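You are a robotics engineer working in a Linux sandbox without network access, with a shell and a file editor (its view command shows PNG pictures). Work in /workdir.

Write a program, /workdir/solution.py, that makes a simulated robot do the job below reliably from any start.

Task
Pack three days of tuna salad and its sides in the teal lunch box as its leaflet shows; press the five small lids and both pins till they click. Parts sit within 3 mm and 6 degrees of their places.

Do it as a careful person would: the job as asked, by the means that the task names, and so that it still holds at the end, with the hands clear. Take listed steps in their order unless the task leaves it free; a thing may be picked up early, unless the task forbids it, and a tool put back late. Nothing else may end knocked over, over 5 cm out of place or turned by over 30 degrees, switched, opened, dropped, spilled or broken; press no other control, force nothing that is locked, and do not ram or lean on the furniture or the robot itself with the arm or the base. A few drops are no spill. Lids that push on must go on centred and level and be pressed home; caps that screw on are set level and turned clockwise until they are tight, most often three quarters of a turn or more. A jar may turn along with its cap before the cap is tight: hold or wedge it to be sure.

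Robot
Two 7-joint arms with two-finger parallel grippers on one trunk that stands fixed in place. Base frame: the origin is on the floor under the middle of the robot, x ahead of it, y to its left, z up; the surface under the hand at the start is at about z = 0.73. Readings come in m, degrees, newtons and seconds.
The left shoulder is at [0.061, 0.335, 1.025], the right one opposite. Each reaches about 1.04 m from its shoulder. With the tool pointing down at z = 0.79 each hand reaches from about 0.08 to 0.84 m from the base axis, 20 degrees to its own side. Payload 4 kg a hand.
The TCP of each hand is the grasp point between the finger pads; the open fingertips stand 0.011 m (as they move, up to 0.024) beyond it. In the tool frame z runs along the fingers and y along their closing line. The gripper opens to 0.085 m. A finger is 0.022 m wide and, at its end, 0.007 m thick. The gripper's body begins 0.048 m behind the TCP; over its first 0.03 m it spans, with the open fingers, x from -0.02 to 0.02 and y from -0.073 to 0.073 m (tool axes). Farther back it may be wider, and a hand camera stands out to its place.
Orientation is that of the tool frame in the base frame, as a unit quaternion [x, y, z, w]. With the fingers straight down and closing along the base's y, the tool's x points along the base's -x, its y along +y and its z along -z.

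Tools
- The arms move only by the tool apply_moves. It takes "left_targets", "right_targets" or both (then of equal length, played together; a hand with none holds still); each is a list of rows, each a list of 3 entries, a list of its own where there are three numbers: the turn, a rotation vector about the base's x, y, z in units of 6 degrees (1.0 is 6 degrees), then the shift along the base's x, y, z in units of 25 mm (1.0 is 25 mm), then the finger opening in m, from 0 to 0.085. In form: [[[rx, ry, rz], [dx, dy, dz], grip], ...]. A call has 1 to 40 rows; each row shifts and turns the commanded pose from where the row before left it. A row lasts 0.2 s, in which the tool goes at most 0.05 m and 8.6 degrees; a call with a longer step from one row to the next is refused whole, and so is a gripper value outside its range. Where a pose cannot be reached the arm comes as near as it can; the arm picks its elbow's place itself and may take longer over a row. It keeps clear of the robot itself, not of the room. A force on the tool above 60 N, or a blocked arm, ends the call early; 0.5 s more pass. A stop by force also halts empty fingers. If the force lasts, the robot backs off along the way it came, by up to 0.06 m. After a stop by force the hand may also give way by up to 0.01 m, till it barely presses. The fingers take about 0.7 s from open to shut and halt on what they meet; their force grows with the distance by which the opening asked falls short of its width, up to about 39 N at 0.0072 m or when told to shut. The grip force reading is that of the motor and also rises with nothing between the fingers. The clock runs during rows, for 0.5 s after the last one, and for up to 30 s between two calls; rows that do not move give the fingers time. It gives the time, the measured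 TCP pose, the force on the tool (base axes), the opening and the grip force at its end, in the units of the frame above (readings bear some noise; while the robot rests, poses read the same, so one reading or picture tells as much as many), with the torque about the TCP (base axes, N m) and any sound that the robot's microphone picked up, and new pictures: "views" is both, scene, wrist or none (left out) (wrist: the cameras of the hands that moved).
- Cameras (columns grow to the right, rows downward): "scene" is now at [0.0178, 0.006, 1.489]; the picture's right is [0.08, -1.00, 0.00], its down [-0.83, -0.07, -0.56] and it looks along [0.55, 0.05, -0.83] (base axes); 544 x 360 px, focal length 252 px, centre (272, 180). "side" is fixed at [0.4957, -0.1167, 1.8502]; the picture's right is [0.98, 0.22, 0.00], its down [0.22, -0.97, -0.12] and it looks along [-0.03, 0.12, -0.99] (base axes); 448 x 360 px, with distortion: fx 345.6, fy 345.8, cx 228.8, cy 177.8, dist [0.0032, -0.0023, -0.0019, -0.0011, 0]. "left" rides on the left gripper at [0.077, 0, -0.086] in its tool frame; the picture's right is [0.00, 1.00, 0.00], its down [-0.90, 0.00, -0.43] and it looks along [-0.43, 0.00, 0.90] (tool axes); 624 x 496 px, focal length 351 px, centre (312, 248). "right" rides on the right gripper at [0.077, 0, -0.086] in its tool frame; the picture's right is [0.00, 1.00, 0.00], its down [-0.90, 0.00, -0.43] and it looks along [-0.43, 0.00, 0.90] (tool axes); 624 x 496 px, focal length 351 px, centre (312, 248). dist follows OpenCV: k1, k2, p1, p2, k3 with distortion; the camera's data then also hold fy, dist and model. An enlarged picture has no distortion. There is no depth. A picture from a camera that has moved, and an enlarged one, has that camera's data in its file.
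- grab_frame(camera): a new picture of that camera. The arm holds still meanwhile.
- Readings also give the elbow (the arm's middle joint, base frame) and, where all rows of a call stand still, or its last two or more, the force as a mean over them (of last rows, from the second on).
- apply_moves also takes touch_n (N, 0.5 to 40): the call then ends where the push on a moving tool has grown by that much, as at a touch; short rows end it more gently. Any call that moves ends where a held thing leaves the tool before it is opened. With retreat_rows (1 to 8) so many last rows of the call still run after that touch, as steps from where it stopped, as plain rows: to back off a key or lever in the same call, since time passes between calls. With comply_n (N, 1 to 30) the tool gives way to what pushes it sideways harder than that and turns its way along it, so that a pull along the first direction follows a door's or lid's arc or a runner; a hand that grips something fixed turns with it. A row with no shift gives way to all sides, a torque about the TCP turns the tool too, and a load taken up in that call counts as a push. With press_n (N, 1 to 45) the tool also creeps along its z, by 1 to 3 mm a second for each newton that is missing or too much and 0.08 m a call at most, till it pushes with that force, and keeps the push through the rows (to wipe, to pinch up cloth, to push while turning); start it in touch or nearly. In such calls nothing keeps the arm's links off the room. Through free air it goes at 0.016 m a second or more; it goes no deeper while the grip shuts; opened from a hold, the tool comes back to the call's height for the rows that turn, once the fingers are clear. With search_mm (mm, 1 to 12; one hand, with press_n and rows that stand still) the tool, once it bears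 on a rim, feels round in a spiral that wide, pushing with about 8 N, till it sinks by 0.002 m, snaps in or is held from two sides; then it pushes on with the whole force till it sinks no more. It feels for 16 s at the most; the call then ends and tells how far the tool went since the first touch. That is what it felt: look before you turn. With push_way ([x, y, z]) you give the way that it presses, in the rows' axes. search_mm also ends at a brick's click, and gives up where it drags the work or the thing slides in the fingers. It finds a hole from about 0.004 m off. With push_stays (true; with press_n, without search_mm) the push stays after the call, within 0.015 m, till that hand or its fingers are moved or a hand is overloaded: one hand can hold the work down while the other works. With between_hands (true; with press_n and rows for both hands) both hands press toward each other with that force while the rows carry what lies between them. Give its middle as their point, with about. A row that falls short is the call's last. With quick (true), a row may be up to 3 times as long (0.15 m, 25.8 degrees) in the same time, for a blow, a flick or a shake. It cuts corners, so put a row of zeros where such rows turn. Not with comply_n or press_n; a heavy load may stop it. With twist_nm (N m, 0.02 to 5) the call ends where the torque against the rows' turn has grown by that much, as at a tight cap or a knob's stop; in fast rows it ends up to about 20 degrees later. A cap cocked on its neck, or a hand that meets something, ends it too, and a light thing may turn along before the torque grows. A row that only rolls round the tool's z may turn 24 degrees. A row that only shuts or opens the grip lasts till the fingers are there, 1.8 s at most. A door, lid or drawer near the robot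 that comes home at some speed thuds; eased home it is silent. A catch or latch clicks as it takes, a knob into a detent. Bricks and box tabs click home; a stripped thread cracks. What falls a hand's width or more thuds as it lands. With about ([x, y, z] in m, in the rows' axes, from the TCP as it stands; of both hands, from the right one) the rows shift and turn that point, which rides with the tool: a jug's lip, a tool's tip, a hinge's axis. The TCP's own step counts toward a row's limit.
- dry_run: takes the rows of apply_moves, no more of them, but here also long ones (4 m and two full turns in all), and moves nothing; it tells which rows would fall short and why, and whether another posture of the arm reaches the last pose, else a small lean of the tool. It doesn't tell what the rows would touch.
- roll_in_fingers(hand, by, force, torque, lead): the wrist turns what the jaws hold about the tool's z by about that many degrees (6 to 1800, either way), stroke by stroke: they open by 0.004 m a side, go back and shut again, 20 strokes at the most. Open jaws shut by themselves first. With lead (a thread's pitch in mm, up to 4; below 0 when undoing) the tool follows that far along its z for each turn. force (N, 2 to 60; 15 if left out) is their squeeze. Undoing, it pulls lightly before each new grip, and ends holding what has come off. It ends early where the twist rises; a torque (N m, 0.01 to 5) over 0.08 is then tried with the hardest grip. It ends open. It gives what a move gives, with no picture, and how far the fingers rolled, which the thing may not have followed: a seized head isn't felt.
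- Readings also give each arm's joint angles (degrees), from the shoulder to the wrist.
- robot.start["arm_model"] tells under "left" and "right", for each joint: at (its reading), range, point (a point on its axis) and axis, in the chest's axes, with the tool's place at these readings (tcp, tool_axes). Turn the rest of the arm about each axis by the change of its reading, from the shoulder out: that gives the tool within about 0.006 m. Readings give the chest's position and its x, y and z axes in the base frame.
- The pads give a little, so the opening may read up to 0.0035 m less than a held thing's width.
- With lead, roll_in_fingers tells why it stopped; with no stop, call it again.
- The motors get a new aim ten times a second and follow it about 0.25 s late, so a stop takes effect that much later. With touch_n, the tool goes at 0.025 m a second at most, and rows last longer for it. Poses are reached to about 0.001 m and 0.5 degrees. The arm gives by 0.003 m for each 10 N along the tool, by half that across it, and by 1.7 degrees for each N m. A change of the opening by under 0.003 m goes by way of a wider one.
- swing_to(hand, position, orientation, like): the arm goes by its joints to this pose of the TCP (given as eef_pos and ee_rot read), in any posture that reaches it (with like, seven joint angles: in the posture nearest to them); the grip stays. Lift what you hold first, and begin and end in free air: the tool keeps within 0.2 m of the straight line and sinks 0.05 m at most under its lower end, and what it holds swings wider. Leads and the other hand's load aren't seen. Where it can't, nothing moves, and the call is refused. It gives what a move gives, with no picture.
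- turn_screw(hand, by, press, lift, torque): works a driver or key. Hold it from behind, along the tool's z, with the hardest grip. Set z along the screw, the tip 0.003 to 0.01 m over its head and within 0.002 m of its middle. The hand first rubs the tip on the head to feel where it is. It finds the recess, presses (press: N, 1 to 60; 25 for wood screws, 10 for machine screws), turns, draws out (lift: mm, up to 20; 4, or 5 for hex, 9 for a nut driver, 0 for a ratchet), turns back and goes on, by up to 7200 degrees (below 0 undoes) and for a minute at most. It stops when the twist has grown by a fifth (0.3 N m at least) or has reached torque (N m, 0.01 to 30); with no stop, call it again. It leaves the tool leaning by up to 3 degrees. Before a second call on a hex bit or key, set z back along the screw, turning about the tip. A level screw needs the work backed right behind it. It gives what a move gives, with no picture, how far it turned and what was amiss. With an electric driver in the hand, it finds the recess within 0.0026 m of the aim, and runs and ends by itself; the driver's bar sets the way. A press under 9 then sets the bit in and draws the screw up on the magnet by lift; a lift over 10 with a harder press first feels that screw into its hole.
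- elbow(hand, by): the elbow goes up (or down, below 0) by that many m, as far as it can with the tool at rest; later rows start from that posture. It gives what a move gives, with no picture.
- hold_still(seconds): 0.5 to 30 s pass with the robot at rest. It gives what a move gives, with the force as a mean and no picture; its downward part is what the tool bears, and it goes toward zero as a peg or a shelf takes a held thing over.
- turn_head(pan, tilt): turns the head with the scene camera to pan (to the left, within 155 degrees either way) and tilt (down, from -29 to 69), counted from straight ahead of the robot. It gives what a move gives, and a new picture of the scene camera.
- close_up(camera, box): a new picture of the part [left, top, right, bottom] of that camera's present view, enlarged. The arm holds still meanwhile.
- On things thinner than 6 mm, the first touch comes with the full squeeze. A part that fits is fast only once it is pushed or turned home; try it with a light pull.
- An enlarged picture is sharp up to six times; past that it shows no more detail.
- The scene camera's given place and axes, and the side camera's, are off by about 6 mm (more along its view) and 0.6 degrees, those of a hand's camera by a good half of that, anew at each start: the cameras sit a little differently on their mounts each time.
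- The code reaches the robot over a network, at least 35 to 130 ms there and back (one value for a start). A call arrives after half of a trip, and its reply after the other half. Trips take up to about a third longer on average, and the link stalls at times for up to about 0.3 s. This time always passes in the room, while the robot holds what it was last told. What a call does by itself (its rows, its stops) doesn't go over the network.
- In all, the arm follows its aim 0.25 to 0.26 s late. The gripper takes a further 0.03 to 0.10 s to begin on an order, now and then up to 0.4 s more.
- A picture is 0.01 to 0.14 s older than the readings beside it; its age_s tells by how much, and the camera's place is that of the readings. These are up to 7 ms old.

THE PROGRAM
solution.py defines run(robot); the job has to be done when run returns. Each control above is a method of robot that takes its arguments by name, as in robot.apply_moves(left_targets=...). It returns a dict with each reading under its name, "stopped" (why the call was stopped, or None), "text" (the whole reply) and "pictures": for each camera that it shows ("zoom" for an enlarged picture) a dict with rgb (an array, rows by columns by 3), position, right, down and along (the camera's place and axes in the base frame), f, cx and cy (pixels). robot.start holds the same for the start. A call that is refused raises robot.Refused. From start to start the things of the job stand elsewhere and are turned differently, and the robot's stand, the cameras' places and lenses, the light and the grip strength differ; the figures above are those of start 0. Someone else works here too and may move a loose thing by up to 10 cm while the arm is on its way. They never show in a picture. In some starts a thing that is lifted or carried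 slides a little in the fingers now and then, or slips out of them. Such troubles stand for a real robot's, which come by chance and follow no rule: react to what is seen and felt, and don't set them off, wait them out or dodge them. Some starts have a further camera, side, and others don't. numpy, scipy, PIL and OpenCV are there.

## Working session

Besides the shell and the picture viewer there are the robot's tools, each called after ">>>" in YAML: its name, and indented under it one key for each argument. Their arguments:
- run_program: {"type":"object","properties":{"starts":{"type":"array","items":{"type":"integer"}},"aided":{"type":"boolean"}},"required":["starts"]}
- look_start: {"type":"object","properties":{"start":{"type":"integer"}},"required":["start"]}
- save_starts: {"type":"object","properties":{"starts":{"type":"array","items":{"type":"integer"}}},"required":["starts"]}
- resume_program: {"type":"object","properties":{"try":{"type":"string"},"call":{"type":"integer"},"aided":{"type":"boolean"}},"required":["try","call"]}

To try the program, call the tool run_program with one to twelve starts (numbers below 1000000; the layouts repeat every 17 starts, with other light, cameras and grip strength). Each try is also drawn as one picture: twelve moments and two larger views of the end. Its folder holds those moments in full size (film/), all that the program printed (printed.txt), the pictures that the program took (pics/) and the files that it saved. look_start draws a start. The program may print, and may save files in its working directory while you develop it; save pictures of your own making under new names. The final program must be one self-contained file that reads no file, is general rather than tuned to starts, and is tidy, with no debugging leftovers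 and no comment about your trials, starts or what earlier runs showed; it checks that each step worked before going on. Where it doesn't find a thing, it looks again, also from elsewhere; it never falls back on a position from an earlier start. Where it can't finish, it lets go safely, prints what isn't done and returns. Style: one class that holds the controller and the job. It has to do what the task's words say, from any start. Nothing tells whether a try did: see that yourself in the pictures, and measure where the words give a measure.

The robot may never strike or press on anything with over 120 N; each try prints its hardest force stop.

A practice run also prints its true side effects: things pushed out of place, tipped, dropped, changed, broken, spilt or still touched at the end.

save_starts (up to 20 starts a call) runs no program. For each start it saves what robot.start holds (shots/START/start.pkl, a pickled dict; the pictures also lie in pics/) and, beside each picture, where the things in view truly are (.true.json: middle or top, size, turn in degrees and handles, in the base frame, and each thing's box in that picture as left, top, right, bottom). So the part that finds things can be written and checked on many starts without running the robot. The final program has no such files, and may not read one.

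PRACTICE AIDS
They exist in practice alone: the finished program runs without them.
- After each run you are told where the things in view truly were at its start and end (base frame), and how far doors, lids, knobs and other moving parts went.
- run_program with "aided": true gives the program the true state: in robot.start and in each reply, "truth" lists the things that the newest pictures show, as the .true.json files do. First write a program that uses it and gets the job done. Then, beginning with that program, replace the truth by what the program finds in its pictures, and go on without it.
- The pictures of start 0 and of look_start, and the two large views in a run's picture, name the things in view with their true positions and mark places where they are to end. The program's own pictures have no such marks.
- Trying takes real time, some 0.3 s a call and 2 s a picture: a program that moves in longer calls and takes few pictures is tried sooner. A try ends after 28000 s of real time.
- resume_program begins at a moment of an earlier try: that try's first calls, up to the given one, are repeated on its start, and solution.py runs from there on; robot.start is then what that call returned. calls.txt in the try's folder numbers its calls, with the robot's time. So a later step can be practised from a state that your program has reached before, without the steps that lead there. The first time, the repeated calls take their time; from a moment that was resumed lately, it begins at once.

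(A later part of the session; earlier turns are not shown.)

```bash
cd /workdir; ls; ls dev
```

```text
dev
pics
runs
shots
solution.py
start0
base.py
build_views.py
cache.py
cal.pkl
cal.py
cal2.pkl
collect.py
data.py
e1.py
fit.py
mont.py
motion.py
p1_shapes.py
p2_vision.py
t1.py
t2.py
t3.py
t4.py
t5.py
t6.py
vis.py
```

```bash
cd /workdir/dev; cat p1_shapes.py
```

```text
"""Packs the tuna salad lunch box, step by step as its leaflet shows.

The hand cameras survey the table and are calibrated on the way. Each part is found by its colours, measured by
fitting its outline, and looked at again before it is gripped, while it is held and after it is put down.
Poses are 4 x 4 matrices in metres; the parts' own measures are given in millimetres.
"""
from itertools import combinations
from types import SimpleNamespace

import cv2
import numpy as np
from scipy.optimize import least_squares
from scipy.spatial import cKDTree
from scipy.spatial.transform import Rotation

MM = 0.001
UP = np.array([0.0, 0.0, 1.0])


# ---------------------------------------------------------------------------------------------------- geometry

def turn(axis, degrees):
    return Rotation.from_euler(axis, degrees, degrees=True).as_matrix()


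def frame(place=(0, 0, 0), axes=np.eye(3)):
    pose = np.eye(4)
    pose[:3, :3], pose[:3, 3] = axes, place
    return pose


def nudge(six):
    return frame(six[:3], Rotation.from_rotvec(six[3:]).as_matrix())


def carry(pose, points):
    return points @ pose[:3, :3].T + pose[:3, 3]


def raised(pose, by):
    return frame(UP * by) @ pose


def angle_between(one, other):
    return np.degrees(np.arctan2(np.linalg.norm(np.cross(one, other)), np.dot(one, other)))


def tilt(pose):
    return angle_between(pose[:3, 2], UP)


def block(xs, ys, zs):
    """The corners of a block."""
    return np.array([[x, y, z] for x in xs for y in ys for z in zs]) * MM


def outline(z, half_x, half_y=None, radius=0.2, at=(0, 0)):
    """The corners of a level rectangle with rounded corners, or of a circle if only one half size is given."""
    if half_y is None:
        half_y = radius = half_x
    angle = np.radians(np.arange(3.75, 360, 7.5))
    ring = np.column_stack([np.cos(angle), np.sin(angle)])
    flat = np.sign(ring) * (np.array([half_x, half_y]) - radius) + ring * radius + at
    return np.column_stack([flat, np.full(len(flat), z)]) * MM


def evenly(corners, count):
    """Evenly spaced points around a closed polygon, and the side on which each lies."""
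    loop = np.vstack([corners, corners[:1]])
    along = np.r_[0, np.cumsum(np.linalg.norm(np.diff(loop, axis=0), axis=1))]
    at = (np.arange(count(along[-1])) + 0.5) * along[-1] / count(along[-1])
    return np.column_stack([np.interp(at, along, column) for column in loop.T]), np.searchsorted(along, at) - 1


def dots(*measures, **more):
    """Points every 2.5 mm around an outline."""
    return evenly(outline(*measures, **more), lambda length: int(length / 0.0025) + 4)[0]


def slab(bottom, top, half_x, half_y, edge):
    """The corners of a block with rounded edges, or of such a cylinder if half_y is None."""
    levels = [(bottom, edge), (bottom + 0.3 * edge, 0.3 * edge), (bottom + edge, 0),
              (top - edge, 0), (top - 0.3 * edge, 0.3 * edge), (top, edge)]
    return np.vstack([outline(z, half_x - inset, half_y and half_y - inset, edge - inset + 0.05)
                      for z, inset in levels])


# ------------------------------------------------------------------------------------------------------- parts

# Bounds of hue, saturation, brightness and grain, in pictures balanced on the grey strips of the fingers.
COLOURS = {
    "teal": ((172, 0.20, 0.10, 0), (197, 1, 2, 9)),
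    "dark teal": ((172, 0.20, 0.05, 0), (197, 1, 0.5, 9)),
    "mint": ((115, 0.10, 0.30, 0), (160, 0.45, 2, 9)),
    "blue": ((200, 0.25, 0.35, 0), (222, 1, 2, 9)),
    "white": ((0, 0, 0.75, 0), (360, 0.16, 2, 9)),
    "grey": ((0, 0, 0.35, 0), (360, 0.16, 2, 9)),
    "black": ((0, 0, 0, 0), (360, 0.35, 0.3, 9)),
    "wood": ((26, 0.28, 0.25, 0), (39, 0.62, 1.1, 9)),
    "cracker": ((28, 0.35, 0.50, 0), (45, 0.9, 2, 9)),
    "orange": ((15, 0.35, 0.65, 0), (29, 1, 2, 9)),
    "red": ((-14, 0.25, 0.45, 0), (10, 1, 2, 9)),
    "tuna": ((5, 0.15, 0.40, 0.35), (50, 0.45, 2, 9)),
    "mustard": ((38, 0.30, 0.55, 0), (56, 1, 2, 9)),
    "mayonnaise": ((42, 0.04, 0.75, 0), (75, 0.30, 2, 9)),
    "celery": ((68, 0.17, 0.35, 0), (100, 0.8, 2, 9)),
    "onion": ((-55, 0.12, 0.30, 0), (-20, 0.8, 2, 9)),
}
# How the colour differs inside an edge from outside it; with None any difference counts.
BLUER, LIGHTER, DARKER = (0, 0, 1), (0.33, 0.33, 0.33), (-0.33, -0.33, -0.33)


def kind(size, edges, marks, width, depth, count=1, hollow=False, grip_at=0, clicks=False, rolls=False):
    """A kind of part. Its frame stands in the middle of its underside, with y along its length.

    size: half sizes and height, with None for the second half size of a round part. edges: convex pieces whose
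    silhouettes show. marks: (colour, weight, points) that tell it from other things. It is gripped across x, where
    it is `width` thick and `grip_at` from its middle, with the fingertips `depth` under its top.
    """
    half_x, half_y, height = size
    body = [dots(z, half_x, half_y) for z in (0, height / 2, height)]
    if not hollow:
        body += [dots(height, half_x * share, half_y and half_y * share) for share in (0.3, 0.65)]
    return SimpleNamespace(
        edges=edges, marks=marks, body=np.vstack(body), count=count, clicks=clicks, rolls=rolls, hollow=hollow,
        round=half_y is None, radius=np.hypot(half_x, half_y or 0) * MM, half_x=half_x * MM, height=height * MM,
        width=width * MM, depth=depth * MM, grip_at=grip_at * MM)


def cup(colour, rim, base, height, collar, filling, level, count=1):
    shell = np.vstack([outline(height, rim), outline(height - collar, rim), outline(0, base)])
    content = np.vstack([outline(level, filling), outline(1, base - 0.9)])
    disc = np.vstack([dots(level, filling * share) for share in (0.2, 0.45, 0.7)])
    return kind((rim, None, height), [(shell, BLUER), (outline(level, filling), None), (content, None)],
                [(colour, 1, disc), (colour, -1, dots(level, rim + 8))],
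                width=2 * rim, depth=10, count=count, rolls=True)


def small_lid(colour, rim, window, count):
    marks = [(colour, 0.7, dots(9, (rim + window) / 2)), (colour, -0.5, dots(9, rim + 6)),
             ("grey", 0.3, dots(9, window - 5)), (colour, -0.5, dots(9, window - 5))]
    return kind((rim, None, 10), [(slab(0, 10, rim, None, 1.2), None), (outline(8.8, window), None)], marks,
                width=2 * rim, depth=7, count=count, clicks=True)


def ears(z, hole):
    return [(outline(z, radius, at=(0, y)), None) for y in (-EAR, EAR) for radius in (10.6, hole)]


def tray(colour, height, hole, rings, ring, inside):
    edges = [(outline(height, 70.1, 100.0), None), (outline(height, 68.1, 98.0), None), *ears(height, hole)]
    edges += [(outline(10.3, ring, at=at), None) for at in rings]
    marks = [(colour, 0.5, dots(height, 68, 98)), (colour, -0.5, dots(height, 80, 110)), *inside]
    shape = kind((70, 100, height), edges, marks, width=2.7, depth=25, hollow=True, grip_at=69)
    shape.body = np.vstack([shape.body, dots(height, 68, 98), *[dots(height, 10.6, at=(0, y)) for y in (-EAR, EAR)]])
    return shape


def box_lid():
    edges = [(slab(0, 9.5, 73.8, 103.9, 0.3), None), (slab(14, 32, 6.9, 39.4, 1.3), None), *ears(13.5, 6.3)]
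    marks = [("teal", 0.5, dots(12, 68, 98)), ("mint", 0.5, dots(31, 3, 35)), ("teal", -0.5, dots(12, 82, 112))]
    shape = kind((74, 104, 13), edges, marks, width=14.2, depth=15)
    shape.body, shape.height = np.vstack([shape.body, dots(32.5, 7, 39)]), 32.5 * MM
    return shape


def pin():
    edges = [(slab(60, 75, 8, None, 1.5), DARKER), (slab(0, 58, 3.5, None, 1), None)]
    marks = [("black", 1, np.vstack([dots(68, 2), dots(68, 4.5)])), ("black", -1, dots(68, 17))]
    shape = kind((8, None, 75), edges, marks, width=15.9, depth=13, count=2, clicks=True, rolls=True)
    shape.body = np.vstack([dots(60, 8), dots(75, 8), dots(75, 4), *[dots(z, 3.5) for z in range(0, 60, 10)]])
    return shape


EAR = 109.1
TUB_RINGS = [(-23.8, y) for y in (62.9, 0, -62.9)]
POT_RINGS = {"mustard": (-31, 66), "mayonnaise": (31, 66), "onion": (-31, -66), "celery": (31, -66)}
CRACKER_ENDS = np.vstack([dots(37, 10, 10, at=(0, y)) for y in (-33, 33)])
KINDS = {
    "box": tray("teal", 57.3, 5.1, TUB_RINGS, 26.2,
                [("dark teal", 0.5, dots(20, 35, 60)), ("mint", -1, dots(30, 3, 30))]),
    "tier": tray("mint", 46.5, 6.2, POT_RINGS.values(), 16.8, [("mint", 0.5, dots(20, 35, 60))]),
    "box lid": box_lid(),
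    "ice pack": kind((12, 75, 43.5), [(slab(0, 43.5, 12, 74.7, 4.2), (-0.5, 0, 0.5))],
                     [("blue", 1, dots(42, 7, 69)), ("blue", -1, dots(42, 21, 85))], width=24, depth=18),
    "crackers": kind((16, 50, 37), [(slab(0, 37, 15.7, 49.7, 0.3), None), (outline(37, 16.1, 16), BLUER)],
                     [("white", 0.5, dots(37, 10, 10)), ("cracker", 0.5, CRACKER_ENDS), ("white", -0.5, CRACKER_ENDS),
                      ("white", -0.5, dots(37, 26, 26))], width=31.8, depth=10),
    "divider": kind((1.5, 66.6, 38.5), [(outline(38.5, 1.5, 66.6), BLUER), (slab(0, 38.5, 1.5, 66.6, 0.1), None)],
                    [("white", 1, dots(38, 0.3, 64)), ("white", -1, dots(38, 10, 72))], width=3, depth=14, count=2),
    "pin": pin(),
    "orange lid": small_lid("orange", 29.5, 23.4, count=3),
    "red lid": small_lid("red", 20.6, 14.5, count=2),
    "tub": cup("tuna", 27, 23.3, 41, 4, 23.5, 31, count=3),
    **{name: cup(name, 17.8, 14.3, 34.5, 6.6, 15.9, 27.3) for name in ("onion", "celery", "mustard", "mayonnaise")},
}


# ------------------------------------------------------------------------------------------------------- robot

HANDS = ("left", "right")
SHOULDERS = {"left": np.array([0.061, 0.335, 1.025]), "right": np.array([0.061, -0.335, 1.025])}
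UPPER_ARM, FOREARM, WRIST = 0.42, 0.314, 0.31
WIDEST = 0.085
FLAT = np.diag([1.0, -1.0, -1.0])
MOUNT = frame((0.077, 0, -0.086), turn("y", -25.47) @ turn("z", 90))


def tool_axes(heading, pitch=0.0):
    """Fingers down, the camera on the side that `heading` points to; pitch leans the fingertips that way."""
    return turn("z", heading) @ turn("y", -pitch) @ FLAT


def heading_and_lean(axes):
    x, y, z, w = Rotation.from_matrix(axes @ FLAT).as_quat()
    heading = (np.degrees(2 * np.arctan2(z, w)) + 180) % 360 - 180
    return heading, Rotation.from_matrix(turn("z", -heading) @ axes @ FLAT).as_rotvec()


def fingertip(opening):
    """How far the fingertips stand beyond the TCP."""
    return np.sqrt(0.05715 ** 2 - (0.0376 - (WIDEST - opening) / 2) ** 2) - 0.0322


def pad_edges(opening):
    """The grey strips and dark faces of the two pads, in the tool frame."""
    pieces, half = [], opening / MM / 2
    for side in (-1, 1):
        face = [side * half, side * (half + 1.7)]
        pieces.append((block([10.8], [face[1], side * (half + 6.9)], [-26, 8.8]), LIGHTER))
        pieces.append((np.vstack([block([-10.8, 10.8], face, [-26, 7.3]), block([-9.7, 9.7], face, [9.9]),
                                  block([-7.1, 7.1], face, [11])]), DARKER))
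    return pieces


def hand_pieces(opening):
    """Convex pieces that cover what the hand's camera sees of the gripper, in the tool frame."""
    half, tip = opening / MM / 2, fingertip(opening) / MM
    pieces = [block([-20, 20], [-40, 40], [-48, -80])]
    for side in (-1, 1):
        pieces.append(block([-12, 12], side * np.array([half - 0.5, half + 8]), [tip + 1, tip - 38]))
        pieces.append(block([-9, 9], side * np.array([half, half + 15]), [tip - 6, tip - 45]))
        pieces.append(np.vstack([block([-15, 15], side * np.array([half + 3, half + 20]), [tip - 36]),
                                 block([-20, 20], side * np.array([half - 2, half + 36]), [tip - 50]),
                                 block([-20, 20], side * np.array([15, 73]), [-65])]))
    return pieces


def clearance(tool, width, opening, points):
    """The least gap between the points and a gripper that comes in along its z and closes from `opening` to `width`.

    A gap ahead of the fingers counts threefold, since touch guards that direction.
    """
    x, y, z = carry(np.linalg.inv(tool), points).T / MM
    inner, half, tip = width / MM / 2, opening / MM / 2, fingertip(width) / MM
    pieces = [(-11, 11, inner, half + 7, tip), (-8, 8, inner, half + 13.5, tip - 6.5),
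              (-18, 18, inner, half + 33, tip - 40), (-20, 20, -73, 73, -48), (-40, 40, -45, 45, -72),
              (-55, 102, -45, 45, -85)]
    return MM * min(np.max([x0 - x, x - x1, y0 - abs(y), abs(y) - y1, 3 * (z - front)], axis=0).min(initial=99)
                    for x0, x1, y0, y1, front in pieces)


def strain(hand, tool):
    """How awkward a tool pose is for an arm with its elbow up: 0 is easy, 1 and more is out of reach."""
    line = tool[:3, 3] - WRIST * tool[:3, 2] - SHOULDERS[hand]
    span = np.linalg.norm(line)
    if not 0.28 < span < 0.725:
        return 1.0
    line, above = line / span, UP - line * line[2] / span ** 2
    ahead = (span ** 2 + FOREARM ** 2 - UPPER_ARM ** 2) / (2 * span)
    forearm = line * ahead - above / np.linalg.norm(above) * np.sqrt(FOREARM ** 2 - ahead ** 2)
    bend = angle_between(forearm, tool[:3, 2])
    roll = angle_between(forearm - tool[:3, 2] * (forearm @ tool[:3, 2]), tool[:3, 0])
    heading = abs(heading_and_lean(tool[:3, :3])[0])
    return max(0.0, (span - 0.685) / 0.04, (roll - 70) / 65, (heading - 140) / 25, (35 - bend) / 20, (bend - 95) / 15)
```

```bash
cd /workdir/dev; cat p2_vision.py; cat t6.py
```

```text
# ------------------------------------------------------------------------------------------------------ vision

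def project(view, points):
    seen = (points - view.pose[:3, 3]) @ view.pose[:3, :3]
    return view.centre + view.f * seen[..., :2] / np.maximum(seen[..., 2:], 0.01)


def blot_out(view, pieces):
    """A copy of the view in which whatever lies behind these convex pieces counts as unseen."""
    clear = view.clear.copy()
    for points in pieces:
        cv2.fillConvexPoly(clear, cv2.convexHull(project(view, points).round().astype(np.int32)), 0)
    return SimpleNamespace(**{**vars(view), "clear": clear})


def colour_map(view, colour):
    """1 where the view shows that colour, else 0."""
    if not view.maps:
        grey = view.image.mean(axis=2)
        scale = view.f / 351
        coarse = cv2.GaussianBlur(grey, (0, 0), 2 * scale)
        grain = 10 * abs(cv2.GaussianBlur(grey, (0, 0), 0.7 * scale) - coarse) / (coarse + 10)
        hsv = cv2.cvtColor(cv2.GaussianBlur(view.image, (0, 0), 0.8) / 255, cv2.COLOR_RGB2HSV)
        view.maps["hsv"] = np.dstack([hsv, cv2.GaussianBlur(grain, (0, 0), 2 * scale)]).astype(np.float16)
    if colour not in view.maps:
        low, high = np.array(COLOURS[colour], np.float32)
        values = view.maps["hsv"].astype(np.float32)
        values[..., 0] = (values[..., 0] - low[0]) % 360 + low[0]
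        view.maps[colour] = ((values >= low) & (values <= high)).all(axis=2).astype(np.uint8)
    return view.maps[colour]


def likeness(views, shape, pose):
    """How well the colours in the views suit that part at that pose, up to 1."""
    total = 0.0
    for colour, weight, points in shape.marks:
        hits = seen = 0
        for view in views:
            at = project(view, carry(pose, points)).astype(np.float32)[None]
            clear = cv2.remap(view.clear, at, None, cv2.INTER_NEAREST)
            hits += np.sum(clear * cv2.remap(colour_map(view, colour), at, None, cv2.INTER_NEAREST))
            seen += np.sum(clear)
        total += weight * hits / (seen + 1.0)
    return total


def edge_profiles(view, points, contrast, pivot, step):
    """Edge strength across each stretch of a convex piece's silhouette, and how a move of the piece shifts it."""
    hull = points[cv2.convexHull(project(view, points).astype(np.float32), returnPoints=False)[:, 0]]
    spots, side = evenly(hull, lambda length: 4 * max(int(length / 0.004), 10))
    corners = project(view, hull)
    normal = (np.roll(corners, -1, axis=0) - corners)[side, ::-1] * [1, -1]
    normal /= np.linalg.norm(normal, axis=1, keepdims=True) + 1e-9
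    at, depth = project(view, spots), np.maximum((spots - view.pose[:3, 3]) @ view.pose[:3, 2], 0.01)
    pitch = max(0.6, step * view.f / depth.mean())
    grid = (at[:, None] + normal[:, None] * pitch * np.arange(-16.5, 17)[:, None]).astype(np.float32)
    seen = cv2.remap(view.clear, grid[:, 14:20].copy(), None, cv2.INTER_NEAREST).reshape(-1, 24).all(axis=1)
    colour = cv2.remap(view.image, grid, None, cv2.INTER_LINEAR, borderMode=cv2.BORDER_REPLICATE)
    colour = colour.reshape(-1, 4, 34, 3).mean(axis=1)
    drop = (colour[:, :-3] + colour[:, 1:-2] - colour[:, 2:-1] - colour[:, 3:]) / 2
    edge = np.linalg.norm(drop, axis=2) / 1.73 if contrast is None else np.maximum(drop @ np.float32(contrast), 0)
    slope = np.column_stack([normal * view.f, -np.sum(normal * (at - view.centre), axis=1)]) / depth[:, None]
    slope = slope @ view.pose[:3, :3].T / pitch
    lever = np.hstack([slope, np.cross(spots - pivot, slope)]).reshape(-1, 4, 6).mean(axis=1)
    return edge[seen], lever[seen]


def fit_edges(views, edges, pose, spread, about, steps=(0.8, 0.4, 0.25, 0.25)):
    """Moves a part till its silhouettes lie on the edges in the views; gives its pose and the share of them found.

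    spread says how far it may be off, in mm and degrees, along and around the axes of the pose `about`.
    """
    basis = np.kron(np.eye(2), about[:3, :3]) * np.r_[np.multiply(spread[:3], MM), np.radians(spread[3:])]
    pivot, total, chance = about[:3, 3].copy(), np.zeros(6), np.random.default_rng(0)
    for step in steps:
        found = [edge_profiles(view, carry(pose, points), contrast, pivot, step * MM)
                 for view in views for points, contrast in edges]
        if sum(len(edge) for edge, _ in found) < 12:
            return pose, 0.0
        edge, lever = np.vstack([edge for edge, _ in found]), np.vstack([lever for _, lever in found]) @ basis
        rows, before, middle, after = np.arange(len(edge)), edge[:, :-2], edge[:, 1:-1], edge[:, 2:]
        peak = (middle > before) & (middle >= after)
        place = np.arange(-14, 15) + peak * (after - before) / (2 * np.maximum(2 * middle - after - before, 1e-6))
        strength = (peak * middle ** 2 / (middle ** 2 + 16)).astype(np.float32)
        move = np.zeros(6)
        if step > 0.3:
            table = np.pad(cv2.GaussianBlur(strength, (0, 1), 1.2), ((0, 0), (1, 1)))
            reach = np.minimum(1, 4 / np.sqrt(np.mean(lever ** 2, axis=0) + 1e-9))
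            for share in (1, 0.4):
                tries = move + np.vstack([np.zeros(6), chance.normal(size=(800, 6))]) * reach * share
                columns = np.clip(np.float32(tries) @ np.float32(lever.T) + 15.5, 0, 30).astype(np.int32)
                move = tries[np.argmax(table[rows, columns].mean(axis=1) - 0.002 * np.sum((tries + total) ** 2, 1))]
        for tolerance in (2.5, 2.0, 1.5, 1.5):
            miss = place - (lever @ move)[:, None]
            weight = strength * np.exp(-0.5 * (miss / tolerance) ** 2)
            best = weight.argmax(axis=1)
            miss, weight = miss[rows, best], weight[rows, best]
            move = move + np.linalg.solve(lever.T @ (lever * weight[:, None]) / 4 + np.eye(6),
                                          lever.T @ (weight * miss) / 4 - total - move)
        total += move
        pose = frame(pivot) @ nudge(basis @ move) @ frame(-pivot) @ pose
        pivot += (basis @ move)[:3]
    return pose, float(weight.mean())


def cross_rays(one, pixels, other, other_pixels):
    """For matched pixels of two views: by how much their rays miss each other, where, and the size of a pixel there."""
    rays = [np.column_stack([(at - view.centre) / view.f, np.ones(len(at))]) @ view.pose[:3, :3].T
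            for view, at in ((one, pixels), (other, other_pixels))]
    base, normal = other.pose[:3, 3] - one.pose[:3, 3], np.cross(*rays)
    size = np.sum(normal ** 2, axis=1) + 1e-12
    far, other_far = (np.sum(np.cross(base, ray) * normal, axis=1) / size for ray in rays[::-1])
    return (normal @ base / np.sqrt(size), one.pose[:3, 3] + rays[0] * far[:, None],
            np.hypot(far / one.f, other_far / other.f))


def match_features(views):
    sift = cv2.SIFT_create(contrastThreshold=0.012, enable_precise_upscale=True)
    features = []
    for view in views:
        keys, looks = sift.detectAndCompute(cv2.cvtColor(view.rgb, cv2.COLOR_RGB2GRAY),
                                            cv2.erode(view.clear, np.ones((41, 41))))
        small = [index for index, key in enumerate(keys) if key.size < 14]
        if len(small) > 2:
            features.append((view, np.array([keys[index].pt for index in small]), looks[small]))
    matches = []
    for (one, pixels, looks), (other, other_pixels, other_looks) in combinations(features, 2):
        pairs = [(best.queryIdx, best.trainIdx) for best, second in cv2.BFMatcher().knnMatch(looks, other_looks, k=2)
                 if best.distance < 0.75 * second.distance]
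        if pairs:
            here, there = pixels[[pair[0] for pair in pairs]], other_pixels[[pair[1] for pair in pairs]]
            miss, spot, _ = cross_rays(one, here, other, there)
            good = (abs(miss) < 0.01) & (spot[:, 2] > 0.65) & (spot[:, 2] < 1.0)
            if good.sum() > 2:
                matches.append((one, here[good], other, there[good]))
    return matches


def grid_over(middle, half, cell=0.002):
    return SimpleNamespace(corner=np.subtract(middle[:2], half), cell=cell,
                           size=tuple(int(2 * side / cell) for side in np.broadcast_to(half, 2)))


def cell_places(grid, chosen, z):
    return np.column_stack([grid.corner + grid.cell * np.argwhere(chosen), np.broadcast_to(z, grid.size)[chosen]])


def flatten(view, image, grid, z):
    """The image as it would lie on the level plane at height z, cell by cell of the grid."""
    axes = view.pose[:3, :3].T
    lens = np.array([[view.f, 0, view.centre[0]], [0, view.f, view.centre[1]], [0, 0, 1]])
    plane = np.column_stack([axes[:, 1] * grid.cell, axes[:, 0] * grid.cell,
                             axes @ (np.r_[grid.corner, z] - view.pose[:3, 3])])
    return cv2.warpPerspective(image, lens @ plane, grid.size[::-1], flags=cv2.INTER_LINEAR | cv2.WARP_INVERSE_MAP)


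def colour_layer(views, colour, grid, z):
    """For each cell at height z, the share of the views that show that colour there."""
    both = sum(flatten(view, np.float32(np.dstack([colour_map(view, colour) * view.clear, view.clear])), grid, z)
               for view in views)
    return both[..., 0] / (both[..., 1] + 0.4)


def colour_peaks(views, shape, grid, floors):
    """Upright poses on these floor heights at which the colours suit the part, best first."""
    layers, reach = {}, int((shape.radius + 0.02) / grid.cell)
    best, best_yaw, best_floor = (np.zeros(grid.size, np.float32) for _ in range(3))
    for yaw in [0] if shape.round else np.arange(-90, 90, 3 if shape.half_x < 0.005 else 6):
        for floor in floors:
            score = 0
            for colour, weight, points in shape.marks:
                layer = colour, round(floor + points[0, 2], 3)
                if layer not in layers:
                    layers[layer] = colour_layer(views, colour, grid, layer[1])
                kernel = np.zeros((2 * reach + 1, 2 * reach + 1), np.float32)
                cells = np.rint((points @ turn("z", yaw).T)[:, :2] / grid.cell).astype(int) + reach
                np.add.at(kernel, tuple(cells.T), weight / len(points))
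                score = score + cv2.filter2D(layers[layer], -1, kernel, borderType=cv2.BORDER_CONSTANT)
            best_yaw[score > best], best_floor[score > best] = yaw, floor
            best = np.maximum(best, score)
    while best.max() > 0.15:
        cell = np.unravel_index(best.argmax(), best.shape)
        pose = frame([*(grid.corner + grid.cell * np.array(cell)), best_floor[cell]], turn("z", best_yaw[cell]))
        yield pose
        around = carry(pose, shape.body + np.sign(shape.body) * 0.012)[:, :2]
        cv2.fillConvexPoly(best, cv2.convexHull(np.int32((around - grid.corner) / grid.cell)[:, ::-1].copy()), 0)


def laid_down(shape, place, heading):
    """The pose of a part that lies on its side over `place`, with its top toward `heading`."""
    return (frame(place + UP * 0.9 * shape.radius, turn("z", heading) @ turn("y", 84))
            @ frame((0, 0, -0.45 * shape.height)))


def upper_middle(shape, pose):
    return frame(carry(pose, UP * 0.75 * shape.height))


def measure(views, shape, rough):
    """The pose of a part whose colours show around `rough`, standing or lying, and how sure that is, up to 1."""
    middle = upper_middle(shape, rough)[:3, 3]
    views = [view for view in views if np.all(abs(project(view, middle) - view.centre) < 1.1 * view.f)]
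    spread = (4, 4, 4, 10, 10, 0) if shape.round else (4, 4, 4, 2, 2, 3)
    guesses = [rough] if shape.round else [rough, rough @ frame(axes=turn("z", 180))][:1 + shape.hollow]
    fits = [fit_edges(views, shape.edges, pose, spread, upper_middle(shape, pose)) for pose in guesses]
    if shape.rolls:
        lying = [laid_down(shape, rough[:3, 3], heading) for heading in range(0, 360, 30)]
        lying = [fit_edges(views, shape.edges, pose, (5, 5, 4, 3, 3, 12), frame(middle), (0.8, 0.5)) for pose in lying]
        pose = max(lying, key=lambda fit: fit[1])[0]
        fits.append(fit_edges(views, shape.edges, pose, (2, 2, 2, 3, 3, 4), frame(middle), (0.4, 0.25, 0.25)))
    return max(fits, key=lambda fit: fit[1])


def relief(views, grid, heights):
    """Points at which the fine detail of at least three views agrees: the edges of whatever stands on the table."""
    details = []
    for view in views:
        light = np.log(view.image.mean(axis=2) + 15)
        detail = cv2.GaussianBlur(light, (0, 0), 1) - cv2.GaussianBlur(light, (0, 0), 3)
        detail /= np.sqrt(cv2.GaussianBlur(detail ** 2, (0, 0), 3) + 0.012 ** 2)
        clear = cv2.erode(view.clear, np.ones((9, 9)))
        details.append(np.float32(np.dstack([detail * clear, clear])))
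    best, top = np.zeros(grid.size, np.float32), np.zeros(grid.size)
    for z in heights:
        total = squares = count = 0
        for view, detail in zip(views, details):
            flat, seen = cv2.split(flatten(view, detail, grid, z))
            total, squares, count = total + flat, squares + flat * flat, count + seen
        agreement = cv2.blur((total * total - squares) / (count * (count - 1) + 2), (5, 5)) * (count > 2.5)
        top[agreement > best] = z
        best = np.maximum(best, agreement)
    return cell_places(grid, best > 0.4, top)
import sys,time,pickle; sys.path.insert(0,'/workdir/dev')
import cache, data
exec(open('p1_shapes.py').read()+open('p2_vision.py').read())
np.set_printoptions(suppress=True,linewidth=170)
NAMES={'box':'teal lunch box','tier':'green upper tier','box lid':'lunch box lid','ice pack':'ice pack','crackers':'cracker stack','divider':'tier divider','orange lid':'salad tub lid','tub':'tuna salad tub','onion':'diced onion pot','celery':'diced celery pot','mustard':'mustard pot','mayonnaise':'mayonnaise pot'}
for n in map(int,sys.argv[1:]):
    V,truth=cache.get(n); V=V[:12]
    for v in V: v.maps={}
    grid=grid_over((0.56,0.12),(0.33,0.64)); print('== start',n); t0=time.time()
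    for name,shape in KINDS.items():
        t=time.time(); s=''
        for k,rough in zip(range(shape.count+1),colour_peaks(V,shape,grid,(0.73,0.742))):
            c0=likeness(V,shape,rough)
            pose,sc=measure(V,shape,rough); c=carry(pose,UP*shape.height/2)
            T=[(np.linalg.norm(c-t['centre']),t['tilt']) for t in truth[:16] if t['name']==NAMES.get(name)]
            e=min(T) if T else (1,0)
            s+=' | %sc%.2f/%.2f e%.2f t%d '%('X ' if k==shape.count else '',c0,likeness(V,shape,pose),sc,tilt(pose))+('d%.1f t%d'%(e[0]*1000,e[1]) if e[0]<0.02 else '(%.3f,%.3f,%.3f)'%tuple(pose[:3,3]))
        print('%-10s'%name,s)
    print('time',round(time.time()-t0))
```

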